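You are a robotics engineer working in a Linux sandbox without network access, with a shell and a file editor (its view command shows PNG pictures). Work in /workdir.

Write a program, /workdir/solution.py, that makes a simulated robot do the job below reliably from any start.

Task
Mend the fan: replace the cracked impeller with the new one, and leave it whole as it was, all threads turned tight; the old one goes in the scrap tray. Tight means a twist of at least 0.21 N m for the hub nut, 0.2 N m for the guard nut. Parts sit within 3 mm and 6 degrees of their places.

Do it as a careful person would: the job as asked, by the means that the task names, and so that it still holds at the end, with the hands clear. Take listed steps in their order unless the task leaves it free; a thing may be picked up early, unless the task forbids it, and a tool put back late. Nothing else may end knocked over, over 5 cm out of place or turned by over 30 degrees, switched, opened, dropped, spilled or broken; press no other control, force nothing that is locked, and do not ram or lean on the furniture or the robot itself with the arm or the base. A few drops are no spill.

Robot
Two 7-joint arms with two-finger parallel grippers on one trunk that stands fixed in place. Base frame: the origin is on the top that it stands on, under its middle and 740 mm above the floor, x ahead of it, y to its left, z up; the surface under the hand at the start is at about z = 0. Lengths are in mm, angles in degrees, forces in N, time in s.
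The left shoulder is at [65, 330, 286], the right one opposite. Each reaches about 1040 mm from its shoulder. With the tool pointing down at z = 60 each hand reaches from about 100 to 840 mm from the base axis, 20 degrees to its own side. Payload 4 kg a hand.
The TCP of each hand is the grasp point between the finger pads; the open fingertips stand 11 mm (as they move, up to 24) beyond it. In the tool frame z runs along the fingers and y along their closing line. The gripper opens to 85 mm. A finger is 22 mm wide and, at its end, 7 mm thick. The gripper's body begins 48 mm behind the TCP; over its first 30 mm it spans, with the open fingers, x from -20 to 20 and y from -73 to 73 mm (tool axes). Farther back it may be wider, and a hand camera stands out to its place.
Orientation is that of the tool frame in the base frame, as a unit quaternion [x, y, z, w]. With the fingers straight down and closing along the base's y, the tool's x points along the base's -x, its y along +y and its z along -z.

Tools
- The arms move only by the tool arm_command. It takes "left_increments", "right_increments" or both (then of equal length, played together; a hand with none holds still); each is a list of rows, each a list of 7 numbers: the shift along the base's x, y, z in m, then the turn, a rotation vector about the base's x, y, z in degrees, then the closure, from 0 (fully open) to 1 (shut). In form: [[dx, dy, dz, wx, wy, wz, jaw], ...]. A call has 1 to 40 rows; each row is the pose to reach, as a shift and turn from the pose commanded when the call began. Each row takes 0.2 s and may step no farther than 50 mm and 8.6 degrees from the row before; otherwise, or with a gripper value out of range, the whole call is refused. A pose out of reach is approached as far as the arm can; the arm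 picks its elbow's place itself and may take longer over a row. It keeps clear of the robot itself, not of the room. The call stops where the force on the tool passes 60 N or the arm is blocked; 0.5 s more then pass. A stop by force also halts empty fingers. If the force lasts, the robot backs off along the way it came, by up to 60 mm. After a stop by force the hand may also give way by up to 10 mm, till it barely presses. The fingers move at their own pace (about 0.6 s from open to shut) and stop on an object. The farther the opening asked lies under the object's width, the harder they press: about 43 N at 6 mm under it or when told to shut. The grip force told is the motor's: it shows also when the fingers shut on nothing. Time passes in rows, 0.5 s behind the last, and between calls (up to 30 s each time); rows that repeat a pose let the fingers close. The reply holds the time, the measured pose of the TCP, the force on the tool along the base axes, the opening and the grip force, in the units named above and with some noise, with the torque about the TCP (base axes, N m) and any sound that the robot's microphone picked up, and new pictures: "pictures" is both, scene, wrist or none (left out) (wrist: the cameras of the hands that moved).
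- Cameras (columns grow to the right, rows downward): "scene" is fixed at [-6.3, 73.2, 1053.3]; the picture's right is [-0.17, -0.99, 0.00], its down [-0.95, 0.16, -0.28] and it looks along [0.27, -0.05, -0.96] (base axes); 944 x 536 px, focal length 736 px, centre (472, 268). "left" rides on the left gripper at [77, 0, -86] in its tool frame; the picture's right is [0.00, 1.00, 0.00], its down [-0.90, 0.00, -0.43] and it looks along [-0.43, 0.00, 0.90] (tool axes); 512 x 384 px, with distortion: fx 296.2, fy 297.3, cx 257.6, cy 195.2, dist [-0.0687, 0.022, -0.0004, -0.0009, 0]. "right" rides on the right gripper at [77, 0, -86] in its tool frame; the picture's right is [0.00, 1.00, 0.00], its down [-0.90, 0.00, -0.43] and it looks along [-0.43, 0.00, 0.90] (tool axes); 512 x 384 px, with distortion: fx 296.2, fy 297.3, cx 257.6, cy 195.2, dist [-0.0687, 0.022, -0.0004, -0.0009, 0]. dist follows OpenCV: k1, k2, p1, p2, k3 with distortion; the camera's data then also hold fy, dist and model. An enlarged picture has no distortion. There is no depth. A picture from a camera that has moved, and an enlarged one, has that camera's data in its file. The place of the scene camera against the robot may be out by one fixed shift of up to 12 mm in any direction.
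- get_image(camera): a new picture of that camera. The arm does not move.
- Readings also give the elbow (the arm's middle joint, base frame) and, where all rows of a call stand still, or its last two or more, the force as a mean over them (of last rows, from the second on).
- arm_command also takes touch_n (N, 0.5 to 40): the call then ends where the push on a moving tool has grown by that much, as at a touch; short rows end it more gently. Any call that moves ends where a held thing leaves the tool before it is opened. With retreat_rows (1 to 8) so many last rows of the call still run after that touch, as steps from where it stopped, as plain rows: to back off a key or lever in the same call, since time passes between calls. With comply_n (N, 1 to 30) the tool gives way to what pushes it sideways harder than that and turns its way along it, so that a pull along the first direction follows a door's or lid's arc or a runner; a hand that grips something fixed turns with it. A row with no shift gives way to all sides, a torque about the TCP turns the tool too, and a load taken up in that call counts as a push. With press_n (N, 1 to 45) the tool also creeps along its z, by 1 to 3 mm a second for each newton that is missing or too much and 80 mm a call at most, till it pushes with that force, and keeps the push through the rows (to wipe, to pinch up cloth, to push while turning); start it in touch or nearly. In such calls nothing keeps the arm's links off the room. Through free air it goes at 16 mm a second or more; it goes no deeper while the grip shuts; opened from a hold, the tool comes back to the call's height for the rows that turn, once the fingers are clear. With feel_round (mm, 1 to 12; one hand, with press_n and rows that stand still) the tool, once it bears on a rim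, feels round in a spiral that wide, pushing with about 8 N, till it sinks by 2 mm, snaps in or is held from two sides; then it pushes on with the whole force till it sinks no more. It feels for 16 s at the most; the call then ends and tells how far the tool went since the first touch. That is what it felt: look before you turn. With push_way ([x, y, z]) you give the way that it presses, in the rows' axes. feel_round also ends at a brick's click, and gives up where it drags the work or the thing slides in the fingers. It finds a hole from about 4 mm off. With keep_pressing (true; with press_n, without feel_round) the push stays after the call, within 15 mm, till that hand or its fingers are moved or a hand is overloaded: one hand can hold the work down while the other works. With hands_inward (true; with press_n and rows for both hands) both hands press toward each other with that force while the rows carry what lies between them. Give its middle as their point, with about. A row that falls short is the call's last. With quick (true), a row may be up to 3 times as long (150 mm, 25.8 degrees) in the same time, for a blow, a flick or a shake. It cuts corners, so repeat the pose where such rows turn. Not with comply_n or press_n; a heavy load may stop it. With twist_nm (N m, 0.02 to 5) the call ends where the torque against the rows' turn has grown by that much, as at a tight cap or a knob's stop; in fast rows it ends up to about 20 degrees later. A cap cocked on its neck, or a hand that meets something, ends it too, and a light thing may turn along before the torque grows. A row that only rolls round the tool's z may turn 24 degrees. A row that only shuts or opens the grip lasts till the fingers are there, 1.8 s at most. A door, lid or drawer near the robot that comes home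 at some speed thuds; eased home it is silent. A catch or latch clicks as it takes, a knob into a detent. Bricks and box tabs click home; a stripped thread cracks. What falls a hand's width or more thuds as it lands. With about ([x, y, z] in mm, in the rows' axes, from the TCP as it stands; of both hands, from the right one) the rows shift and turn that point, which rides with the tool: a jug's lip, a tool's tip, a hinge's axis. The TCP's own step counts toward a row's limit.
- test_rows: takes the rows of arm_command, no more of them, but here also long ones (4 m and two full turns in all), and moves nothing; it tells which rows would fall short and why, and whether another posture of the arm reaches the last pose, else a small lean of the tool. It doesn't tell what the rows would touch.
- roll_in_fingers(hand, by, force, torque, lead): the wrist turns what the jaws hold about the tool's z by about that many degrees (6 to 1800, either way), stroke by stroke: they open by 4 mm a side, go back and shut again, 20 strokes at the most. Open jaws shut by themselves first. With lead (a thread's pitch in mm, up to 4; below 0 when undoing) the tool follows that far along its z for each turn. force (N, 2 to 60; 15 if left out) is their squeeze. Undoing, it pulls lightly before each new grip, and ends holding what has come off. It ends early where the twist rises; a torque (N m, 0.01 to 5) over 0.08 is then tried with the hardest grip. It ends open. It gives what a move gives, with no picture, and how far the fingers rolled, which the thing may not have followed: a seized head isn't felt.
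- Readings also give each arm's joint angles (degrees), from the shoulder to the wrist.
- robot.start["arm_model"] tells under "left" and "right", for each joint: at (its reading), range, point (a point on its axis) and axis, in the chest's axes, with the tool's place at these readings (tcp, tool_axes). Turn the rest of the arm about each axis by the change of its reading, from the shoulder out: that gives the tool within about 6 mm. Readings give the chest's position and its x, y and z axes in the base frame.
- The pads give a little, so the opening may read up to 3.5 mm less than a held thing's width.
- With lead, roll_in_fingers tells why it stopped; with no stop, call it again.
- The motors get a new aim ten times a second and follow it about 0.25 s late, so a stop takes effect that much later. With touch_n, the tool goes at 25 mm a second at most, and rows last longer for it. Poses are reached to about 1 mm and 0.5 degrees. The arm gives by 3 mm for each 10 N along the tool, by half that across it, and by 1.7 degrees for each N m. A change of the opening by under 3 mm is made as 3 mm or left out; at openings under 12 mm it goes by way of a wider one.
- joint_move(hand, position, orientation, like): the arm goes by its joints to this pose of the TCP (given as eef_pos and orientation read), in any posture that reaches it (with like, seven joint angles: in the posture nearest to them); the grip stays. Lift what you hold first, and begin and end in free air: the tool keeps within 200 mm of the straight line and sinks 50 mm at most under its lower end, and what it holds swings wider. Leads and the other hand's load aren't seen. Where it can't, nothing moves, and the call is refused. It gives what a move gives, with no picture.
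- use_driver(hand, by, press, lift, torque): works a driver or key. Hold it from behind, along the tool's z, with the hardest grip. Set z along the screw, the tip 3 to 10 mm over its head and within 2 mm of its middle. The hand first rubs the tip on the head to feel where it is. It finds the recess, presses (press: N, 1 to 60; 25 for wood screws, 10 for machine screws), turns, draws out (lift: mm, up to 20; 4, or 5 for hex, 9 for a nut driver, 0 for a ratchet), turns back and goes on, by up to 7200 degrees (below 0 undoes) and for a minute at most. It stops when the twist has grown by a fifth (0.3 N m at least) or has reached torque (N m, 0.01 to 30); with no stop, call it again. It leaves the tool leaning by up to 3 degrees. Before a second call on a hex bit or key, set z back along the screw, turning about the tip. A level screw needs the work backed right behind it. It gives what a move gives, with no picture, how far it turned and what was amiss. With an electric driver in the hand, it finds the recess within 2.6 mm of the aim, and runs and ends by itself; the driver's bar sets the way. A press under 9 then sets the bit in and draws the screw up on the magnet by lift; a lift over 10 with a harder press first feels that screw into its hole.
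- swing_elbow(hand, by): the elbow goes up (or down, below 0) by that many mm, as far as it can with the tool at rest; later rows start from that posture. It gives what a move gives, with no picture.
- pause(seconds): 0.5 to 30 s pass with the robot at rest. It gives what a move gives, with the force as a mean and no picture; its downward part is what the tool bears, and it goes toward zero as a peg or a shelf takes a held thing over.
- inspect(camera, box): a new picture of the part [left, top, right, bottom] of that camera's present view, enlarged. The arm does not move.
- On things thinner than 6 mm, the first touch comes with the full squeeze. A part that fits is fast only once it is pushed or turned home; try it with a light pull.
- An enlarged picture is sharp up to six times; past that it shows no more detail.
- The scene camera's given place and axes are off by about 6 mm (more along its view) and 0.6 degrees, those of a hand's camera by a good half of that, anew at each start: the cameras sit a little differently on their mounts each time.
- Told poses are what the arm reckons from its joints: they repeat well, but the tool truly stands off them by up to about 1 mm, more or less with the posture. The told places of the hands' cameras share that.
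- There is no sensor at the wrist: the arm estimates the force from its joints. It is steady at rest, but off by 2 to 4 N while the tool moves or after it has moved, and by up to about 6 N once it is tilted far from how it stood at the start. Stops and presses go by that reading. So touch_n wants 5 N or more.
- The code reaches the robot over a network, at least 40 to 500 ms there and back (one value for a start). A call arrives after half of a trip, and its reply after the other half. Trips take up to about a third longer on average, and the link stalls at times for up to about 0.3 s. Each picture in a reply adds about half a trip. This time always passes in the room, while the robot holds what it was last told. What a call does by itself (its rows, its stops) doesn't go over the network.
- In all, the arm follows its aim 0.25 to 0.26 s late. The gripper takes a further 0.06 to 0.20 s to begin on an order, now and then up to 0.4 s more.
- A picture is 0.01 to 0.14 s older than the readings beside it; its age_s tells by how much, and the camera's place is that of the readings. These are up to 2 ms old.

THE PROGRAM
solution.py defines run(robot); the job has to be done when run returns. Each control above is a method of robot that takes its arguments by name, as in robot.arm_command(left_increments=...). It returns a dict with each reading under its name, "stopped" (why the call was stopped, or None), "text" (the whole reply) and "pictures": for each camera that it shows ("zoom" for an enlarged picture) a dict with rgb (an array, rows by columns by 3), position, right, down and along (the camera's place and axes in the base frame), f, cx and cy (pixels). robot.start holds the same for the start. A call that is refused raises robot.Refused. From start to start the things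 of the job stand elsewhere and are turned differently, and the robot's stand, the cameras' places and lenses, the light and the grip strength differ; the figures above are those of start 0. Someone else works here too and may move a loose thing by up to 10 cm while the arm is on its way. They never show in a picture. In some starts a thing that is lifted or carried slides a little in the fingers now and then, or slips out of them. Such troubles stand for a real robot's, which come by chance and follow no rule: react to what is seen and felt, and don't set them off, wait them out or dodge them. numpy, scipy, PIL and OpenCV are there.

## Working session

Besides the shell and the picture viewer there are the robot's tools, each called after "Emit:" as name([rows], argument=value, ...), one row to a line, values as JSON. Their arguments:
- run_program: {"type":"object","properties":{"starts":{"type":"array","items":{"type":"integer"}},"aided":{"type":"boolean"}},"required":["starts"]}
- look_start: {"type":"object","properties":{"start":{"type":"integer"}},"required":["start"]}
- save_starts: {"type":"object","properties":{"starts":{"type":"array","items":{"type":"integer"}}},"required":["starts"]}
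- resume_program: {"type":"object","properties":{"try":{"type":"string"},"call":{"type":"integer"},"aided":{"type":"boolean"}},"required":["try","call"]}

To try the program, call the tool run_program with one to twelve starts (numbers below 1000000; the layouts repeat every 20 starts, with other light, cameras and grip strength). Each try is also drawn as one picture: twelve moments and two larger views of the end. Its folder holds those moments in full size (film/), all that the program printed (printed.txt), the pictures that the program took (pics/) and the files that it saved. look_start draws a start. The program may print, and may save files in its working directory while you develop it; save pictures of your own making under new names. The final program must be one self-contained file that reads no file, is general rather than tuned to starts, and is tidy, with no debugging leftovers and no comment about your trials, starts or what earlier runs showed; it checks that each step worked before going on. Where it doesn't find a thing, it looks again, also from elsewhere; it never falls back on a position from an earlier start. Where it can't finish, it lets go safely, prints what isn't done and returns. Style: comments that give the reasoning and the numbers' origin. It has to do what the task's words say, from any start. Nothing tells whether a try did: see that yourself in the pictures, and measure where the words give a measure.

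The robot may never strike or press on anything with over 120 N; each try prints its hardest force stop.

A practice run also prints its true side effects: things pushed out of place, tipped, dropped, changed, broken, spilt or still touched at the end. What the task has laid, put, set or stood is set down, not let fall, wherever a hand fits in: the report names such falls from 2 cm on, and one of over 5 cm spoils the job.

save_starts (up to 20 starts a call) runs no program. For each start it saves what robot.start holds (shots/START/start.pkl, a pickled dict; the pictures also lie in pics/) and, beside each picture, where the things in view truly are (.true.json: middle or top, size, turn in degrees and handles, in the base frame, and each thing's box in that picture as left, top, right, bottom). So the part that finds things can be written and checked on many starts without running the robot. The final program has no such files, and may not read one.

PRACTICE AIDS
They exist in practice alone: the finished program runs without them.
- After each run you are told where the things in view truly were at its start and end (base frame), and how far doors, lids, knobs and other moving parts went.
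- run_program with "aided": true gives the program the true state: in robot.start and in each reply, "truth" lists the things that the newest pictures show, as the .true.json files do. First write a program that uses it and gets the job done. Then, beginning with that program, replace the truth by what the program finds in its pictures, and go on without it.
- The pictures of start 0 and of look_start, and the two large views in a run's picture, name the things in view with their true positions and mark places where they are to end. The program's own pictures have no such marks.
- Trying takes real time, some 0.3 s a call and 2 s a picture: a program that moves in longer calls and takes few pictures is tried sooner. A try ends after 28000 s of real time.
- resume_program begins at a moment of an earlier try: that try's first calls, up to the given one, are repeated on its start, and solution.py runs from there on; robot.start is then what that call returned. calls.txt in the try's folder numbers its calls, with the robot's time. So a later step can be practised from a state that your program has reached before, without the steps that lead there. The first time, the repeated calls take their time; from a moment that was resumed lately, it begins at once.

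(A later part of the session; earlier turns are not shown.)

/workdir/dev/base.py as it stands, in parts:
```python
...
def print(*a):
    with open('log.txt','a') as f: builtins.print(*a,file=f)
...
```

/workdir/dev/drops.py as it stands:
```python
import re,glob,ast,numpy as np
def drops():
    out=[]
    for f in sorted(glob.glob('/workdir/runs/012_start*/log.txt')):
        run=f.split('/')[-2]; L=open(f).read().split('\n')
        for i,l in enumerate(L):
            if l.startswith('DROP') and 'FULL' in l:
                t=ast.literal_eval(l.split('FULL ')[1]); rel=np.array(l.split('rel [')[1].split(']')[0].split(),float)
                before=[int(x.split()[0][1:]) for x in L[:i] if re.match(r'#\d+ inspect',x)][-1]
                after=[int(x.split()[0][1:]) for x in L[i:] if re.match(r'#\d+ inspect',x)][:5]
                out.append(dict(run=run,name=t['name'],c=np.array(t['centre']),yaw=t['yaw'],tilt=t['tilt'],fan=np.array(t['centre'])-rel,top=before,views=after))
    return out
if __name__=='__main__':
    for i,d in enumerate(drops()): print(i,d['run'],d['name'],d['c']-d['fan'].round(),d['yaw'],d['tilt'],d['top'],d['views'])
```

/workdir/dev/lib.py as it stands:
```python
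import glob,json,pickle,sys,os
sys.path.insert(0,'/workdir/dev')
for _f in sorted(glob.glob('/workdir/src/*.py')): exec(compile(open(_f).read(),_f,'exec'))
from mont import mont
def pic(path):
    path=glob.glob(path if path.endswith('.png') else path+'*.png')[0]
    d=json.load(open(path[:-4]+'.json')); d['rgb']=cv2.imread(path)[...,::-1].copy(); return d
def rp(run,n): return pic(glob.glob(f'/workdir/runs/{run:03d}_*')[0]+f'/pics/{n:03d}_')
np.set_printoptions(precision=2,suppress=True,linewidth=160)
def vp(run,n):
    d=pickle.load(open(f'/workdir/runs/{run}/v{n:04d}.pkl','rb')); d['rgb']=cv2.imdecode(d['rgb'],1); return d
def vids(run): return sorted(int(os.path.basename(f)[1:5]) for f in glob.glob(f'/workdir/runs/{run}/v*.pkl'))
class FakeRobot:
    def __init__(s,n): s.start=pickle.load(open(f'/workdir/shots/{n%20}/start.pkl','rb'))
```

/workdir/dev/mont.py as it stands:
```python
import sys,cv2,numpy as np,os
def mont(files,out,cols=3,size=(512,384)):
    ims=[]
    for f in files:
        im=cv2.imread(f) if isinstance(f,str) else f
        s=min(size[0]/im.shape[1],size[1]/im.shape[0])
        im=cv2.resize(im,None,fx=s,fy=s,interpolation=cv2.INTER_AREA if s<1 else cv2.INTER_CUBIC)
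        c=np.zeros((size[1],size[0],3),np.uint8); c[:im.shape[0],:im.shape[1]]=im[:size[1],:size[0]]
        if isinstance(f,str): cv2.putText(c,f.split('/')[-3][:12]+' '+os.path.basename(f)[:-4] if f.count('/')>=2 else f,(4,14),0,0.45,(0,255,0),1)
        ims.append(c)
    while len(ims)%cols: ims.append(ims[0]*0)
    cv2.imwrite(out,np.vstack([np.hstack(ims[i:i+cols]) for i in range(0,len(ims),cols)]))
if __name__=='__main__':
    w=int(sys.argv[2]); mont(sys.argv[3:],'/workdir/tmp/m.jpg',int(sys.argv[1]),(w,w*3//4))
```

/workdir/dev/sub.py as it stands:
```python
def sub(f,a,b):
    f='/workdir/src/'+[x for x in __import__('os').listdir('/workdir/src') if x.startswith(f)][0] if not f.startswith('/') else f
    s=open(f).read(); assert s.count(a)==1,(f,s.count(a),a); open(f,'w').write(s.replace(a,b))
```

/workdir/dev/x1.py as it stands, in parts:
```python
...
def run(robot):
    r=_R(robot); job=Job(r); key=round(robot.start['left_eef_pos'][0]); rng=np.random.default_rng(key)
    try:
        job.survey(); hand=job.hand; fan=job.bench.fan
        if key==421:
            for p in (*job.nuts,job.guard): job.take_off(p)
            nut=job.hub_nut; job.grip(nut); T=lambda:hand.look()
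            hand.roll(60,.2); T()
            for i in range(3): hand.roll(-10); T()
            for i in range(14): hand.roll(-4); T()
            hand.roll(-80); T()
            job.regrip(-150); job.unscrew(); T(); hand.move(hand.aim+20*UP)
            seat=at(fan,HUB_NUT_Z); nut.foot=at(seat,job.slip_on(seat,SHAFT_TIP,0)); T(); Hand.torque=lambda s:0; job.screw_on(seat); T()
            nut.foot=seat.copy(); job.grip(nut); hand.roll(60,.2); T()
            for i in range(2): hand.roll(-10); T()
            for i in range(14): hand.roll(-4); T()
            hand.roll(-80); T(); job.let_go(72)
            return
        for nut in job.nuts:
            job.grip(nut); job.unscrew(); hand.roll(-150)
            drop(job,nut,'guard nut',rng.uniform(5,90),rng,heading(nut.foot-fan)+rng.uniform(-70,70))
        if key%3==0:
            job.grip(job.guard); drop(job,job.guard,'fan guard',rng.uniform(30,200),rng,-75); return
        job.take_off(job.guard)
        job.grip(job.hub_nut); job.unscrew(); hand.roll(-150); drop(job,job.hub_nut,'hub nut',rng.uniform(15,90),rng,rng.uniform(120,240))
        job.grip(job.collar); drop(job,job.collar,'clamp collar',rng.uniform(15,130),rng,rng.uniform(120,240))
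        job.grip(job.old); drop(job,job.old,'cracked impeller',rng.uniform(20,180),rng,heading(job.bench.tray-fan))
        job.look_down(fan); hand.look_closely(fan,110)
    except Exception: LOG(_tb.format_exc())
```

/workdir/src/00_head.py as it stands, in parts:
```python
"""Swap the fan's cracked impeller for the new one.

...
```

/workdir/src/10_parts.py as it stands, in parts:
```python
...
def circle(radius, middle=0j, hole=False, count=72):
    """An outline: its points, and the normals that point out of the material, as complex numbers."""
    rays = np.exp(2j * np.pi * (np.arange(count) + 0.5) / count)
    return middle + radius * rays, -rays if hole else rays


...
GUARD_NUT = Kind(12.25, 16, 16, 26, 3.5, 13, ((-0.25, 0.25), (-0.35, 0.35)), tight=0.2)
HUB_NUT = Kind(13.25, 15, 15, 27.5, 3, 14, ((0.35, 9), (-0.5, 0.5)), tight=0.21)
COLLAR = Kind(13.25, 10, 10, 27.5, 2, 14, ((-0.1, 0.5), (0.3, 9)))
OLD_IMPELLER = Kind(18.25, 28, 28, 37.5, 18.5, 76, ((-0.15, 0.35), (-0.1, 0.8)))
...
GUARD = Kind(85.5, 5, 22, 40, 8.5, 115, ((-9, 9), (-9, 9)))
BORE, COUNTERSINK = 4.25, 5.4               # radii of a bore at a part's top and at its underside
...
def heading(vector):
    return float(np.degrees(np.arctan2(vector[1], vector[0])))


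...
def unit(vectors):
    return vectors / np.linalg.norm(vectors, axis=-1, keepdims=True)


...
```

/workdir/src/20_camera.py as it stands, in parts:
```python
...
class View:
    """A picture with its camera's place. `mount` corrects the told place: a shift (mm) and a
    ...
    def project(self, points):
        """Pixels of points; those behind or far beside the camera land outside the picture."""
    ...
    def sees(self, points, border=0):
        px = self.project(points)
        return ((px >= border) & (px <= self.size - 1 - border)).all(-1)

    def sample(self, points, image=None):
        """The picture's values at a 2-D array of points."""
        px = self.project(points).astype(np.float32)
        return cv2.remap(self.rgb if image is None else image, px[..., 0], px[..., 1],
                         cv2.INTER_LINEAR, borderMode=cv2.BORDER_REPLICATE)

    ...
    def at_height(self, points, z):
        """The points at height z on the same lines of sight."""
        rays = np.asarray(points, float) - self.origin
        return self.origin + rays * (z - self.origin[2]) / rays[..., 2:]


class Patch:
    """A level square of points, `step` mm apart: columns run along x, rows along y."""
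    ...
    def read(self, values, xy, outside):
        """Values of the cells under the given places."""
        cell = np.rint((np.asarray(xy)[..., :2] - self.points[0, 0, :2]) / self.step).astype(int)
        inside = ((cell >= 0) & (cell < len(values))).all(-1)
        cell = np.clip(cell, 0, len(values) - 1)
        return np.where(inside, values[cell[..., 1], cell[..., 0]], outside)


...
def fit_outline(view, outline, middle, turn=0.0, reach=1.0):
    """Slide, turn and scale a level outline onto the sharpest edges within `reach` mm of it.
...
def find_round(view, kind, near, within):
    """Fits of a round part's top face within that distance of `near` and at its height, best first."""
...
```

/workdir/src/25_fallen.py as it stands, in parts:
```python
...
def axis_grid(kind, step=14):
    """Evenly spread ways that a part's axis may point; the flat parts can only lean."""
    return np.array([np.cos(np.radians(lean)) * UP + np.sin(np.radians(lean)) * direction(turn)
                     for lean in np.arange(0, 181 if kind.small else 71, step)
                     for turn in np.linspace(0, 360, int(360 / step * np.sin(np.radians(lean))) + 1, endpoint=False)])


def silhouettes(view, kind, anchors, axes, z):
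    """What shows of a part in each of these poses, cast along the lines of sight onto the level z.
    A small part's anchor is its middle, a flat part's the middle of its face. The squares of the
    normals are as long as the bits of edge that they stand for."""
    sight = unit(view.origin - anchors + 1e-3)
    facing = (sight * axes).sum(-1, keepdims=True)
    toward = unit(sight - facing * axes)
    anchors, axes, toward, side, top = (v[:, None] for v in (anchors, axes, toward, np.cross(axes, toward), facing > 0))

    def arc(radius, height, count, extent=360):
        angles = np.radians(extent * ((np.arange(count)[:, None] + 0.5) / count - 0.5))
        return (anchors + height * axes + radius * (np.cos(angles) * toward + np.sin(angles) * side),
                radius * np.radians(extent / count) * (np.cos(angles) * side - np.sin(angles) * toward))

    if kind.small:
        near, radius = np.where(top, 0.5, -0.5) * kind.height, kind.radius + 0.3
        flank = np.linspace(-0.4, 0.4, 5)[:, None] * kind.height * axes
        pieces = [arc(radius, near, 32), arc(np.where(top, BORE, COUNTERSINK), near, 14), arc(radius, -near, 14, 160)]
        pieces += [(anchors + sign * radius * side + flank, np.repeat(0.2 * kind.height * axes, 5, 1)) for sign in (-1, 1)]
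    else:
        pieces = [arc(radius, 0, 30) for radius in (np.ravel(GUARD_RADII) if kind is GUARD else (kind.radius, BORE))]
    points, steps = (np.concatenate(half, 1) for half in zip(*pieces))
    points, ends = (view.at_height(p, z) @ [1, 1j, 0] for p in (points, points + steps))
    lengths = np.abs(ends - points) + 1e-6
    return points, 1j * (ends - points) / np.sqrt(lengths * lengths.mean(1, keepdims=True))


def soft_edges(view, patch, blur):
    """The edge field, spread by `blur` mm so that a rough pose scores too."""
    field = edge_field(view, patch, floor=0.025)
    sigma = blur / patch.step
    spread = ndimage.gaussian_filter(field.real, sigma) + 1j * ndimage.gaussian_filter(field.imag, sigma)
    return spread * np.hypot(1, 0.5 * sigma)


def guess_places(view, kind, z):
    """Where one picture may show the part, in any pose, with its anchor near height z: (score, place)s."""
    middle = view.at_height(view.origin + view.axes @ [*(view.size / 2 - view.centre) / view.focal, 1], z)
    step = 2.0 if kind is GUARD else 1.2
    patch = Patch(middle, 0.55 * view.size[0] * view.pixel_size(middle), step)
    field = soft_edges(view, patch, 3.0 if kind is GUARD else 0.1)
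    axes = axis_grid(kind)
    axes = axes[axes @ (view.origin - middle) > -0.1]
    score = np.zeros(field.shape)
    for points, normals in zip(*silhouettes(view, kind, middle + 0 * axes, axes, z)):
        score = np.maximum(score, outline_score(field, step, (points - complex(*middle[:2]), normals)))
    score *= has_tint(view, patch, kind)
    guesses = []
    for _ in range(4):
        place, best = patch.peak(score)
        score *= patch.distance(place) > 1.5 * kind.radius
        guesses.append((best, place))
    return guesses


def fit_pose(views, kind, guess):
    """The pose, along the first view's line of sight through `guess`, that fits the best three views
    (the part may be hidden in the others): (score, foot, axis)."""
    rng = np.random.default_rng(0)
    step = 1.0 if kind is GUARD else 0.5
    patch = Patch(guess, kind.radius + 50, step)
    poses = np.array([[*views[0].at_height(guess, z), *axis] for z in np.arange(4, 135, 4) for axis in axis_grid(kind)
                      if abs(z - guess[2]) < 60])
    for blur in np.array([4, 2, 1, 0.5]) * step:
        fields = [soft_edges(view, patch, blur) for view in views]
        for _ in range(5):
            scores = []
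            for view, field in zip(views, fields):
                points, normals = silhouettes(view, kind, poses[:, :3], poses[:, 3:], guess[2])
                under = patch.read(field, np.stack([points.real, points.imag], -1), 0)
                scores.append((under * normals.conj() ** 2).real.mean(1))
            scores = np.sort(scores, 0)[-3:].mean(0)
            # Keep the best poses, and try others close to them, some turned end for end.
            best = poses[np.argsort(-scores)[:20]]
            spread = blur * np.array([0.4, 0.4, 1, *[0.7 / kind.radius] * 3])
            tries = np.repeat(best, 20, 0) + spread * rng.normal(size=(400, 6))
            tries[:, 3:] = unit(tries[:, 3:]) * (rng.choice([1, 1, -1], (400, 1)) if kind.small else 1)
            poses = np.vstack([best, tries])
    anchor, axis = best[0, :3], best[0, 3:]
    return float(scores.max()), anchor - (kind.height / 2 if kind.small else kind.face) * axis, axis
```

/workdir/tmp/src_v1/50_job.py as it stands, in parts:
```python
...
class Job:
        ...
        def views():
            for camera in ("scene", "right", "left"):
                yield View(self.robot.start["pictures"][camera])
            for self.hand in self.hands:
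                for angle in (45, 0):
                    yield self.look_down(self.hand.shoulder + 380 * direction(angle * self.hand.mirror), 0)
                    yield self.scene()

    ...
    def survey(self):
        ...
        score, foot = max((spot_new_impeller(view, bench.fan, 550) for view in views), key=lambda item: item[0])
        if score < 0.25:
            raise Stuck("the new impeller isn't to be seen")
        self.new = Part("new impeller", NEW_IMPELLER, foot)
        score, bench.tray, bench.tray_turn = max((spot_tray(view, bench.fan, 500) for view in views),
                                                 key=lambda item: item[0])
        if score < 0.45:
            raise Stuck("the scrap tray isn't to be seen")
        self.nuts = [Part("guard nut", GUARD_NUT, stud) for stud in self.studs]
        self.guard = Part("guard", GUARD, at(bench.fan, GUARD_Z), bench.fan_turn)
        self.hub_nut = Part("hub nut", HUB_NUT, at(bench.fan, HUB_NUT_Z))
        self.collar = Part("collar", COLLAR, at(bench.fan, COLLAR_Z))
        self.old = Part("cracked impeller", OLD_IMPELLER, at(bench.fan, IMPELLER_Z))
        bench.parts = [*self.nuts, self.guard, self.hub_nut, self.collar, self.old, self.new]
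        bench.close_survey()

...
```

```bash
cd /workdir/dev; cat > t6.py <<'E'
from lib import *
from drops import drops
M=pickle.load(open('/workdir/tmp/mounts.pkl','rb'))
D=drops(); ims=[]
def draw(vs,k,foot,ax,n=3):
    for v in vs[:n]:
        im=v.rgb[...,::-1].copy(); an=foot+ax*(k.height/2 if k.small else k.face)
        p,_=silhouettes(v,k,an[None],ax[None],an[2]); px=v.project(np.stack([p[0].real,p[0].imag,0*p[0].real+an[2]],-1))
        for q in px: cv2.circle(im,tuple(int(x) for x in q),1,(0,255,0),-1)
        ims.append(im)
for i,rel,k in [(0,(116,-84,12),GUARD_NUT),(3,(0,-127,8),GUARD_NUT),(12,(0,-127,8),GUARD_NUT),(10,(10,60,110),GUARD_NUT),(1,(-92,105,20),GUARD_NUT),(15,(-30,45,50),COLLAR),(16,(3,30,75),OLD_IMPELLER),(23,(-45,-38,12),HUB_NUT)]:
    d=D[i]; vs=[View(vp(d['run'],v),M[d['run']]) for v in d['views']]
    s,f,a=fit_pose(vs,k,d['fan']+rel); print(i,rel,round(s,2),f-d['fan'],a); draw(vs,k,f,a,3 if i in(0,16,23) else 1)
mont(ims,'/workdir/tmp/m.jpg',4,(400,300))
E
python3 t6.py
```

```text
0 (116, -84, 12) 0.88 [125.76 -83.09   4.65] [-1.    0.04  0.07]
3 (0, -127, 8) 0.47 [   0.65 -137.4    -1.19] [ 0.06  0.99 -0.16]
12 (0, -127, 8) 0.62 [   1.07 -119.64    0.2 ] [ 0.02 -0.99  0.17]
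10 (10, 60, 110) 0.52 [11.84 48.4  98.71] [ 0.19  0.91 -0.36]
1 (-92, 105, 20) 0.63 [-98.91 102.16  24.46] [ 1.   -0.    0.03]
15 (-30, 45, 50) 0.34 [-30.73  46.13 102.89] [ 0.57 -0.78 -0.27]
16 (3, 30, 75) 0.6 [  4.36  -4.31 135.35] [-0.16  0.96  0.24]
23 (-45, -38, 12) 0.42 [-40.41 -43.66   3.99] [-0.74  0.67 -0.01]
```

View /workdir/tmp/m.jpg

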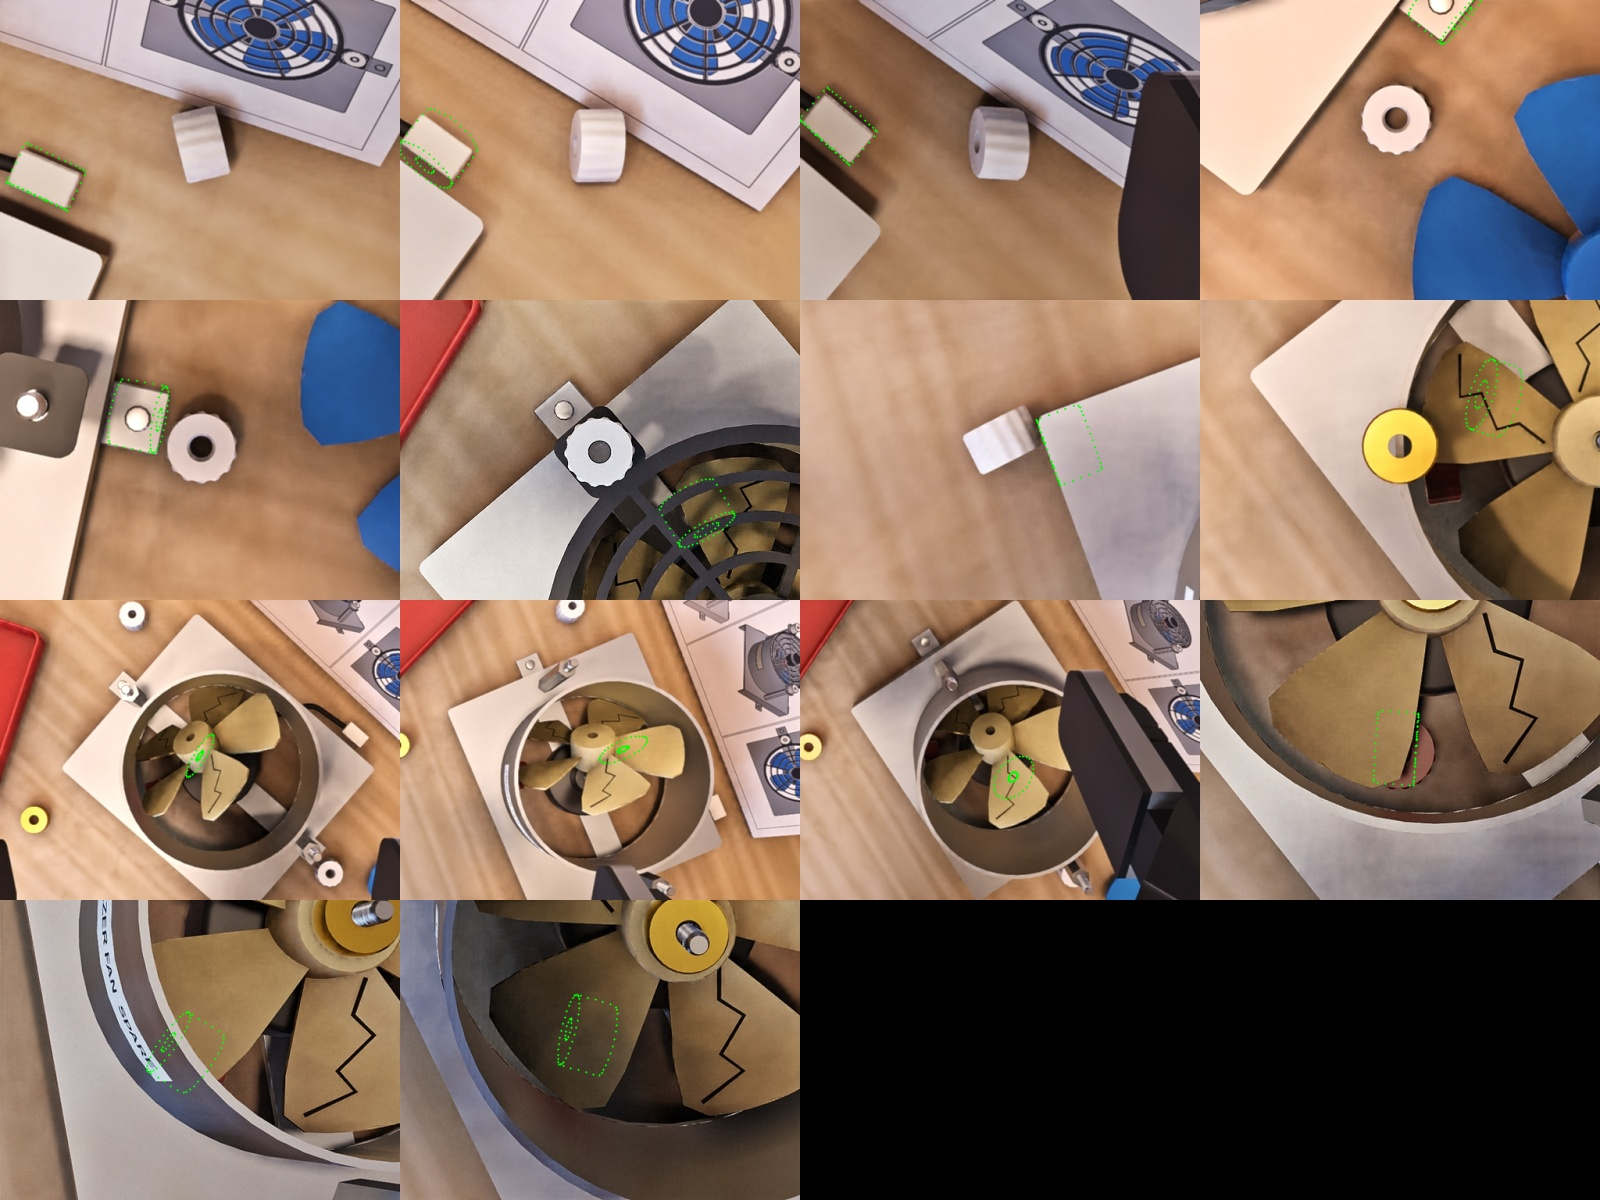

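```bash
cd /workdir; python3 - <<'E'
import sys; sys.path.insert(0,'/workdir/dev')
from sub import sub
s=open('src/25_fallen.py').read()
a=s.index('def fit_pose')
s=s[:a]+'''def fit_pose(views, kind, guess):
    """The pose, near the first view's line of sight through `guess`, that fits the best three views
    (the part may be hidden in the others): (score, foot, axis)."""
    rng = np.random.default_rng(0)
    step = 1.0 if kind is GUARD else 0.5
    patch = Patch(guess, kind.radius + 50, step)
    poses = np.array([[*views[0].at_height(guess, z), *axis] for z in np.arange(5, 135, 4) for axis in axis_grid(kind)
                      if abs(z - guess[2]) < 60])
    for blur in np.array([4, 2, 1, 0.5]) * step:
        fields = [soft_edges(view, patch, blur) for view in views]
        for _ in range(5):
            scores = []
            for view, field in zip(views, fields):
                points, normals = silhouettes(view, kind, poses[:, :3], poses[:, 3:], guess[2])
                under = patch.read(field, np.stack([points.real, points.imag], -1), 0)
                scores.append((under * normals.conj() ** 2).real.mean(1))
            over_bench = poses[:, 2] > kind.radius * np.hypot(poses[:, 3], poses[:, 4]) - 3
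            scores = np.sort(scores, 0)[-3:].mean(0) * over_bench
            # Keep the best poses, and try others close to them.
            best = poses[np.argsort(-scores)[:20]]
            spread = blur * np.array([0.4, 0.4, 1, *[0.7 / kind.radius] * 3])
            poses = np.vstack([best, np.repeat(best, 20, 0) + spread * rng.normal(size=(400, 6))])
            poses[:, 3:] = unit(poses[:, 3:])
    anchor, axis = best[0, :3], best[0, 3:]
    if kind.small and countersunk(views, kind, anchor, axis) > countersunk(views, kind, anchor, -axis):
        axis = -axis
    return float(scores.max()), anchor - (kind.height / 2 if kind.small else kind.face) * axis, axis


def countersunk(views, kind, middle, outward):
    """Above 0 if the face on this side of a small part looks like its underside, below 0 if it looks
    like its top, 0 if it doesn't show: the bore's radius there, less the mean of the two sizes."""
    face = middle + kind.height / 2 * outward
    votes = []
    for view in views:
        facing = unit(view.origin - face) @ outward
        if facing > 0.2:
            across = unit(np.cross(outward, view.origin - face + 1e-3))
            rays, _ = circle(1, count=36)
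            flat = view.at_height(face + np.array([across, np.cross(outward, across)]), face[2]) - face
            u, v = flat @ [1, 1j, 0]
            radius, normals = (BORE + COUNTERSINK) / 2, 1j * (v * rays.real - u * rays.imag)
            fit = fit_outline(view, (radius * (u * rays.real + v * rays.imag), normals / abs(normals)), face, reach=2 * facing)
            votes.append((facing, fit.share, radius * fit.scale))
    VOTES.append(votes)
    return sum(a * b ** 2 * (c - 4.8) for a, b, c in votes)

'''
s=s.replace('181 if kind.small else 71, step','91 if kind.small else 61, step').replace('step=14','step=15').replace('''    axes = axes[axes @ (view.origin - middle) > -0.1]\n''','')
s=s.replace('arc(np.where(top, BORE, COUNTERSINK), near, 14)','arc((BORE + COUNTERSINK) / 2, near, 14)')
open('src/25_fallen.py','w').write(s)
E
cat > dev/t5.py <<'E'
import lib
from lib import *
from drops import drops
lib.VOTES=[]
M=pickle.load(open('/workdir/tmp/mounts.pkl','rb'))
K={'guard nut':GUARD_NUT,'hub nut':HUB_NUT,'clamp collar':COLLAR,'cracked impeller':OLD_IMPELLER,'fan guard':GUARD}
D=drops(); sel=[int(a) for a in sys.argv[1:]] or range(len(D)); ims=[]
for i in sel:
    d=D[i]; k=K[d['name']]; vs=[View(vp(d['run'],v),M[d['run']]) for v in d['views']]; top=vs[0]
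    G=sorted([g for z in (12,62,108) for g in guess_places(top,k,z)],key=lambda g:-g[0])[:3]
    R=[]
    for g in G: lib.VOTES.clear(); R.append((*fit_pose(vs,k,g[1]),[np.round(v,2).tolist() for v in lib.VOTES]))
    s,foot,ax,V=max(R,key=lambda r:r[0])
    print(i,d['name'][-6:],d['tilt'],'fit',[round(r[0],2) for r in R],'err',(foot+ax*k.height/2-d['c']).round(1),'lean %.0f hd %.0f'%(np.degrees(np.arccos(ax[2])),heading(ax)),str(V).replace(' ','')[:130],flush=True)
    if d['tilt']==90 and k is GUARD_NUT:
        for v in vs[1:]:
            im=cv2.resize(v.rgb[122:262,166:346,::-1],None,fx=2,fy=2); cv2.putText(im,f'{i} {unit(v.origin-foot)@ax:.2f}',(4,24),0,0.8,(0,255,0),2); ims.append(im)
if ims: mont(ims,'/workdir/tmp/m.jpg',4,(300,233))
E
cd dev; python3 t5.py 0 1 9 30 3 8 12 17 27 4 6 10 15 18 22 16 7 2
```

```text
0 rd nut 90 fit [0.91, 0.8, 0.81] err [ 0.4 -0.5 -0.6] lean 89 hd 126 [[[0.26,0.94,4.16]],[[0.23,0.89,5.0]]]
1 rd nut 90 fit [0.9, 0.91, 0.78] err [ 1.5  0.4 -0.5] lean 91 hd 96 [[[0.28,1.0,4.19]],[[0.32,0.78,4.91]]]
9 rd nut 90 fit [0.95, 0.95, 0.7] err [0.3 0.1 1.2] lean 91 hd -38 [[[0.22,1.0,4.21]],[]]
30 rd nut 90 fit [0.94, 0.95, 0.36] err [-0.1 -1.5  2.6] lean 89 hd -95 [[[0.27,0.94,4.96]],[[0.29,0.55,5.31]]]
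3 rd nut 180 fit [0.92, 0.92, 0.35] err [ 1.3 -1.2 -2.2] lean 11 hd 133 [[[0.98,1.0,4.09],[0.99,0.86,4.39],[0.98,0.69,4.52],[0.9,0.75,4.78],[0.86,0.86,4.53]],[]]
8 rd nut 180 fit [0.93, 0.92, 0.39] err [ 1.  -0.   1.6] lean 9 hd 169 [[[0.96,0.89,4.14],[0.96,0.89,4.34],[0.94,0.89,4.38],[0.88,0.86,4.51],[0.9,0.72,4.7]],[]]
12 rd nut 180 fit [0.94, 0.94, 0.58] err [ 0.4 -0.2 -1.4] lean 1 hd 136 [[[1.0,1.0,3.88],[0.98,0.75,4.66],[0.95,0.83,4.84],[0.94,0.81,4.78],[0.94,1.0,4.06]],[]]
17 rd nut 180 fit [0.95, 0.95, 0.71] err [-1.3 -1.   2. ] lean 3 hd 2 [[[1.0,0.92,4.11],[1.0,0.92,4.14],[0.95,0.89,4.09],[0.97,0.81,4.68],[0.95,0.78,4.4]],[]]
27 rd nut 180 fit [0.92, 0.92, 0.65] err [ 2.1 -1.1 -1. ] lean 9 hd 132 [[[0.99,1.0,4.16],[0.99,0.94,4.09],[0.97,0.83,4.48],[0.9,0.75,4.8],[0.88,0.81,4.68]],[]]
4 rd nut 0 fit [0.95, 0.95, 0.46] err [ 0.3  1.6 -1.1] lean 4 hd -77 [[[1.0,1.0,4.06],[0.94,1.0,4.23],[0.93,1.0,4.22],[0.95,1.0,4.14],[0.97,1.0,4.16]],[]]
6 collar 0 fit [0.99, 0.99, 0.41] err [ 0.6 -0.1 -0.9] lean 3 hd 116 [[[1.0,1.0,4.27],[0.95,1.0,4.31],[0.97,1.0,4.26],[0.94,1.0,4.29],[0.93,1.0,4.36]],[]]
10 rd nut 0 fit [0.89, 0.89, 0.49] err [-0.2 -0.9  1. ] lean 1 hd -115 [[[1.0,1.0,4.23],[0.92,1.0,4.26],[0.92,1.0,4.29],[0.92,0.87,4.25],[0.92,1.0,4.26]],[]]
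15 collar 0 fit [0.96, 0.96, 0.52] err [ 0.6  0.5 -0.5] lean 4 hd 180 [[[1.0,1.0,4.33],[0.95,1.0,4.38],[0.92,0.94,4.36],[0.89,1.0,4.36],[0.92,0.97,4.46]],[]]
18 rd nut 0 fit [0.9, 0.91, 0.33] err [ 0.9 -0.4  0.4] lean 10 hd 144 [[[0.98,1.0,4.19],[0.99,1.0,4.12],[0.97,1.0,4.14],[0.89,0.89,4.31],[0.88,0.97,4.32]],[]]
22 rd nut 0 fit [0.91, 0.92, 0.36] err [-1.7 -2.6  0.2] lean 2 hd 64 [[[1.0,1.0,4.16],[0.94,1.0,4.25],[0.95,1.0,4.23],[0.95,1.0,4.23],[0.94,1.0,4.26]],[]]
16 peller 51 fit [0.52, 0.54, 0.6] err [-1.6  5.1 18.7] lean 67 hd 79 []
7 peller 10 fit [0.96, 0.96, 0.97] err [ 1.5  2.8 -1.7] lean 9 hd 89 []
2  guard 62 fit [0.72, 0.73, 0.71] err [-0.1  2.  -0.2] lean 60 hd -72 []
```

View /workdir/tmp/m.jpg

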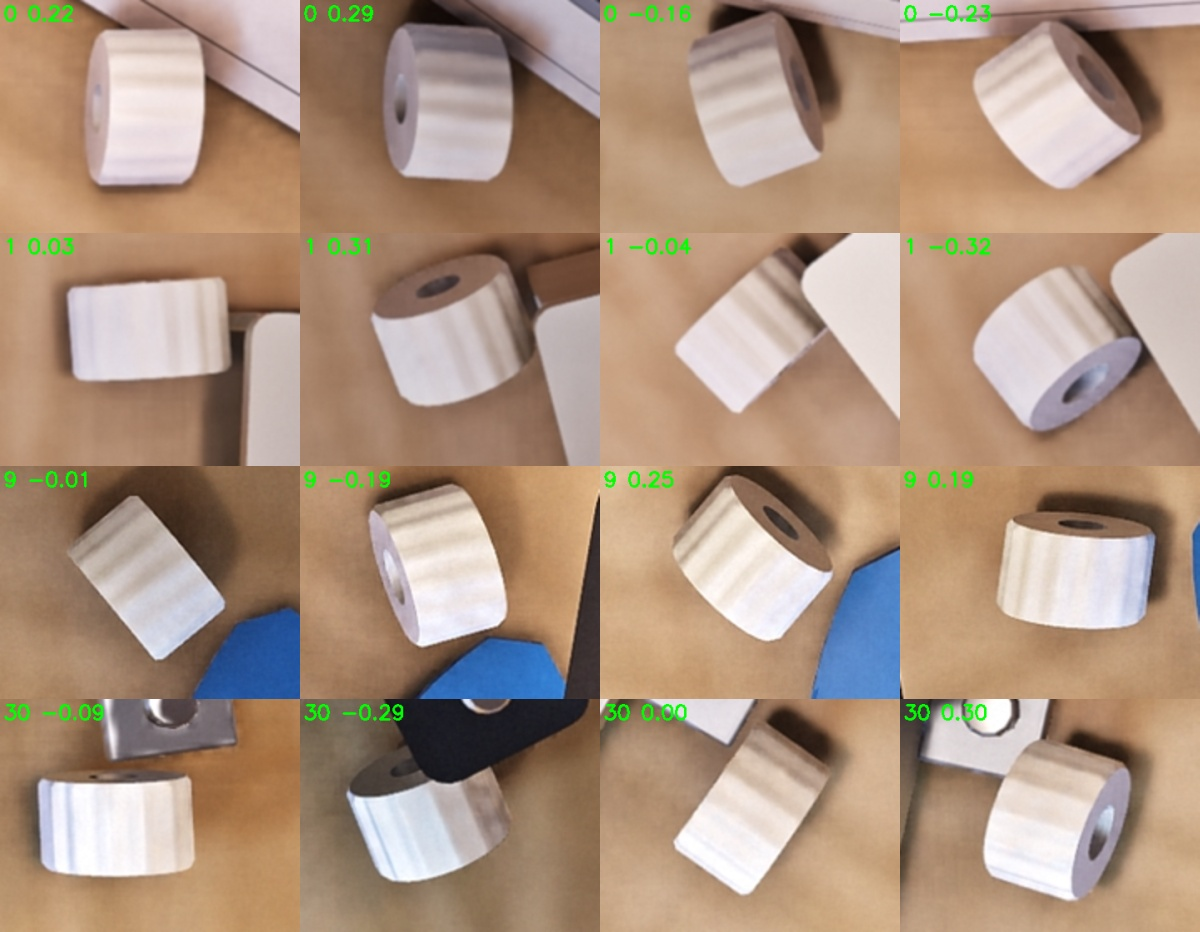

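```bash
cd /workdir; python3 - <<'E'
s=open('src/25_fallen.py').read()
a=s.index('def countersunk')
s=s[:a]+'''def countersunk(views, kind, middle, outward):
    """Above 0 if the face on this side of a small part looks like its underside, below 0 if it looks
    like its top, 0 if it doesn't show. That goes by how wide the hole in the face's colour is."""
    face = middle + kind.height / 2 * outward
    offsets = np.arange(-8, 8, 0.1)
    total = 0.0
    VOTES.append([])
    for view in views:
        facing = unit(view.origin - face) @ outward
        if facing > 0.15:
            across = unit(np.cross(outward, view.origin - face + 1e-3))      # not foreshortened
            points = face + offsets[:, None] * across + offsets[40:-40, None, None] * np.cross(outward, across)
            tones = view.sample(points, view.tones(face, 0.15))
            hole = np.abs(tones - np.median(tones[:, np.abs(offsets) > 6.5], (0, 1))).max(-1) > 0.12
            columns = offsets[hole.mean(0) > 0.1]
            radius = np.ptp(columns) / 2 if len(columns) else 0
            VOTES[-1].append(radius)
            if BORE - 0.5 < radius < COUNTERSINK + 0.8:
                total += facing * (radius - (BORE + COUNTERSINK) / 2)
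    return total

'''
open('src/25_fallen.py','w').write(s)
E
cd dev; python3 t5.py 0 1 9 30 3 8 12 17 27 4 6 10 13 15 18 19 21 22 24 25 28 31| cut -c1-20,60-
```

```text
0 rd nut 90 fit [0.9 89 hd 126 [[2.85,4.25],[4.9,6.35]]
1 rd nut 90 fit [0.9 91 hd 96 [[4.1],[4.55]]
9 rd nut 90 fit [0.9 hd -38 [[4.3,4.25],[4.9]]
30 rd nut 90 fit [0.an 89 hd -95 [[5.1],[5.7]]
3 rd nut 180 fit [0.an 169 hd -47 [[4.9,5.2,5.05,5.15,5.0],[]]
8 rd nut 180 fit [0.an 171 hd -11 [[5.1,5.05,4.95,5.1,5.0],[]]
12 rd nut 180 fit [0ean 179 hd -44 [[5.15,5.15,5.15,5.2,5.15],[]]
17 rd nut 180 fit [0ean 177 hd -178 [[5.1,5.1,5.0,5.15,5.0],[]]
27 rd nut 180 fit [0ean 171 hd -48 [[5.05,5.05,4.95,5.15,5.0],[]]
4 rd nut 0 fit [0.95 4 hd -77 [[4.45,4.4,4.45,4.45,4.45],[]]
6 collar 0 fit [0.99 3 hd 116 [[6.4,4.6,4.85,4.55,4.55],[]]
10 rd nut 0 fit [0.8n 1 hd -115 [[4.35,4.4,4.4,4.4,4.4],[]]
13 rd nut 0 fit [0.9 hd 156 [[4.45,4.4,4.4,4.45,4.4],[]]
15 collar 0 fit [0.9n 176 hd -0 [[6.15,4.8,4.85,4.55,4.75],[]]
18 rd nut 0 fit [0.9 10 hd 144 [[4.45,4.45,4.4,4.45,4.4],[]]
19 rd nut 0 fit [0.9n 4 hd 133 [[4.45,4.45,4.45,4.45,4.4],[]]
21 rd nut 0 fit [0.9n 11 hd 144 [[4.45,4.45,4.35,4.45,4.4],[]]
22 rd nut 0 fit [0.9n 2 hd 64 [[4.45,4.45,4.4,4.45,4.4],[]]
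24 rd nut 0 fit [0.9n 1 hd -176 [[4.45,4.45,4.4,4.4,4.4],[]]
25 rd nut 0 fit [0.9n 2 hd -120 [[4.4,4.4,4.45,4.4,4.4],[]]
28 rd nut 0 fit [0.9 3 hd -106 [[4.4,4.4,4.45,4.45,4.4],[]]
31 rd nut 0 fit [0.8n 0 hd 65 [[4.45,4.35,4.4,6.25,4.4],[]]
```

```bash
cd /workdir; grep -h "TRUE clamp collar" runs/01[12]_start*/log.txt | awk '{print $NF}' | sort | uniq -c; for s in 3 11 16; do grep -n "inspect\|DROP" runs/012_start$s/log.txt | tail -12 | cut -c1-80; done
```

```text
     45 0
      2 1
      1 180
512:#297 inspect {'camera': 'right', 'box': [259, 251, 344, 315]}
517:#300 inspect {'camera': 'right', 'box': [160, 243, 245, 307]}
522:#303 inspect {'camera': 'right', 'box': [126, 157, 210, 221]}
531:#307 inspect {'camera': 'right', 'box': [183, 146, 332, 258]}
540:#313 inspect {'camera': 'right', 'box': [186, 207, 324, 311]}
552:#320 inspect {'camera': 'right', 'box': [133, 102, 380, 288]}
555:DROP clamp collar 26.71769809109191 not seen
564:#326 inspect {'camera': 'right', 'box': [170, 137, 343, 268]}
576:#334 inspect {'camera': 'right', 'box': [169, 200, 342, 330]}
587:#341 inspect {'camera': 'right', 'box': [133, 102, 381, 288]}
590:DROP cracked impeller 142.2149635623519 not seen
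595:#346 inspect {'camera': 'right', 'box': [174, 132, 341, 258]}
379:#217 inspect {'camera': 'right', 'box': [183, 213, 326, 320]}
462:#272 inspect {'camera': 'right', 'box': [132, 124, 380, 310]}
465:DROP hub nut 61.59622494319342 not seen
474:#278 inspect {'camera': 'right', 'box': [183, 144, 332, 256]}
484:#285 inspect {'camera': 'right', 'box': [186, 210, 324, 314]}
495:#292 inspect {'camera': 'right', 'box': [134, 102, 382, 288]}
498:DROP clamp collar 65.27101514033328 not seen
507:#298 inspect {'camera': 'right', 'box': [169, 137, 342, 267]}
519:#306 inspect {'camera': 'right', 'box': [168, 198, 342, 329]}
530:#313 inspect {'camera': 'right', 'box': [133, 102, 381, 289]}
533:DROP cracked impeller 87.509660973248 not seen
538:#318 inspect {'camera': 'right', 'box': [173, 133, 340, 258]}
377:#214 inspect {'camera': 'right', 'box': [183, 215, 326, 322]}
464:#273 inspect {'camera': 'right', 'box': [135, 136, 382, 322]}
467:DROP hub nut 87.75888905470104 not seen
478:#281 inspect {'camera': 'right', 'box': [182, 145, 331, 257]}
488:#288 inspect {'camera': 'right', 'box': [187, 209, 326, 313]}
499:#295 inspect {'camera': 'right', 'box': [134, 124, 381, 310]}
502:DROP clamp collar 124.09519303174133 not seen
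513:#303 inspect {'camera': 'right', 'box': [168, 137, 342, 269]}
525:#311 inspect {'camera': 'right', 'box': [171, 199, 343, 329]}
536:#318 inspect {'camera': 'right', 'box': [134, 101, 381, 287]}
539:DROP cracked impeller 150.45972057786545 not seen
544:#323 inspect {'camera': 'right', 'box': [174, 132, 342, 258]}
```

```bash
cd /workdir; grep -B3 "TRUE clamp collar.* 180$" runs/01[12]_start*/log.txt | cut -c1-150; cd dev; python3 - <<'E'
from lib import *
ims=[]
for r,i,c in [('012_start16',281,None),('012_start16',288,None),('012_start16',295,None),('012_start16',323,None),('012_start3',346,None),('012_start11',318,None),('012_start10',328,1),('012_start10',331,1),('012_start14',334,1)]:
    im=vp(r,i)['rgb'][...,::-1].copy()
    if c: im=im[122:262,166:346]
    ims.append(im)
mont(ims,'/workdir/tmp/m.jpg',3,(512,384))
E
```

```text
runs/012_start14/log.txt-#359 drop/look_down/move t708.2 p[303.7 -77.0 410.8] e[0.29 -0.22 -141.32] F[1.5 0.0 0.8] Tz 0.09 w85.1 g0.0 q[52 5 6 82 0 93
runs/012_start14/log.txt-#360 <module>/drop/look_down/swing t710.7 p[280.8 -100.6 410.4] e[-0.1 25.51 -134.04] F[3.8 0.3 2.1] Tz 0.32 w85.1 g0.1 q[67 
runs/012_start14/log.txt-#361 get_image {'camera': 'right'}
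runs/012_start14/log.txt:   TRUE clamp collar (165.0, -16.0, 5.0) -150.0 180
```

View /workdir/tmp/m.jpg

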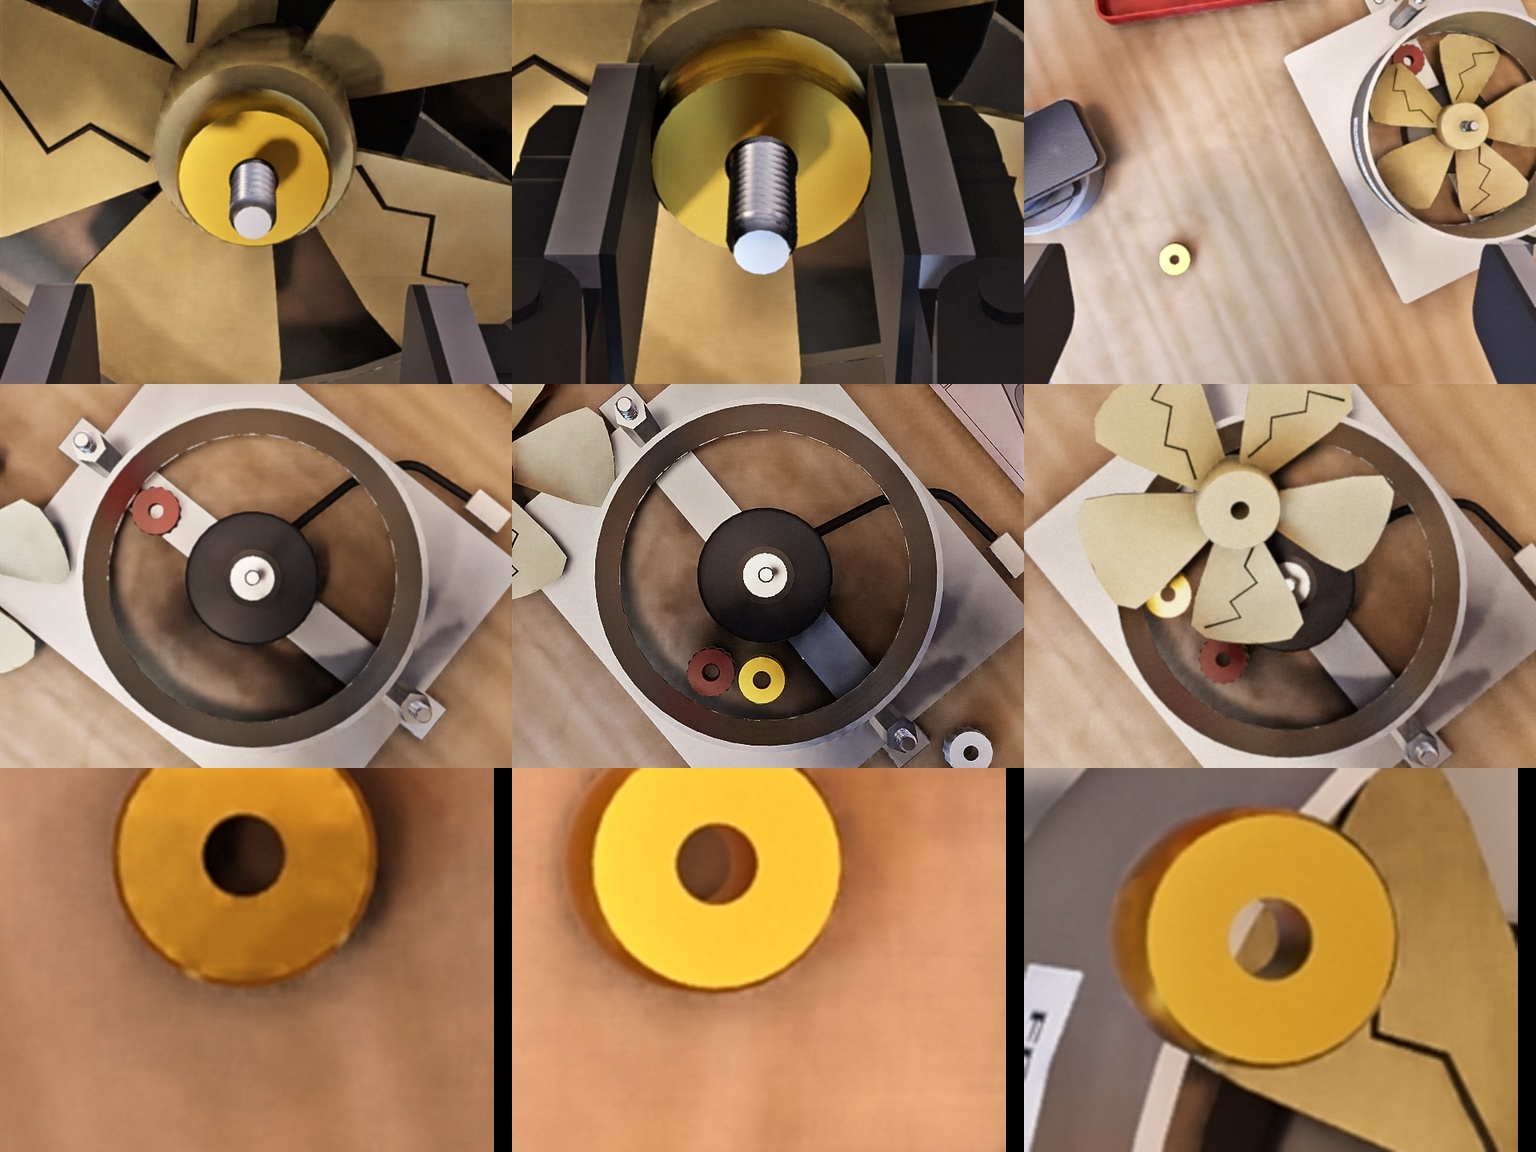

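```bash
cd /workdir/dev; python3 - <<'E'
from lib import *
M=pickle.load(open('/workdir/tmp/mounts.pkl','rb'))
ims=[]
for r,ids,c in [('012_start14',(362,367,370,373,376,379,384),(165,-16,10)),('012_start10',(364,367,370,373,376),(189,124,10)),('012_start3',(346,),None),('012_start3',(346,),(280,-59,15)),('012_start16',(323,),0)]:
    for i in ids:
        try: v=View(vp(r,i),M[r])
        except Exception: continue
        if c is None: c=find_round(v,COLLAR,np.array([325,-20,10.]),80)[0].middle
        if isinstance(c,int): c=find_round(v,HUB_NUT,np.array([325,-120,35.]),80)[0].middle; print(c)
        if not v.sees(np.array(c,float),12): continue
        p=Patch(np.array(c,float),20,0.14); im=v.sample(p.points)[...,::-1].copy(); cv2.putText(im,f'{r[4:]} {i}',(4,18),0,0.6,(0,255,0),2); ims.append(im)
mont(ims,'/workdir/tmp/m.jpg',4,(287,287))
E
```

```text
Traceback (most recent call last):
  File "<stdin>", line 8, in <module>
IndexError: list index out of range
```

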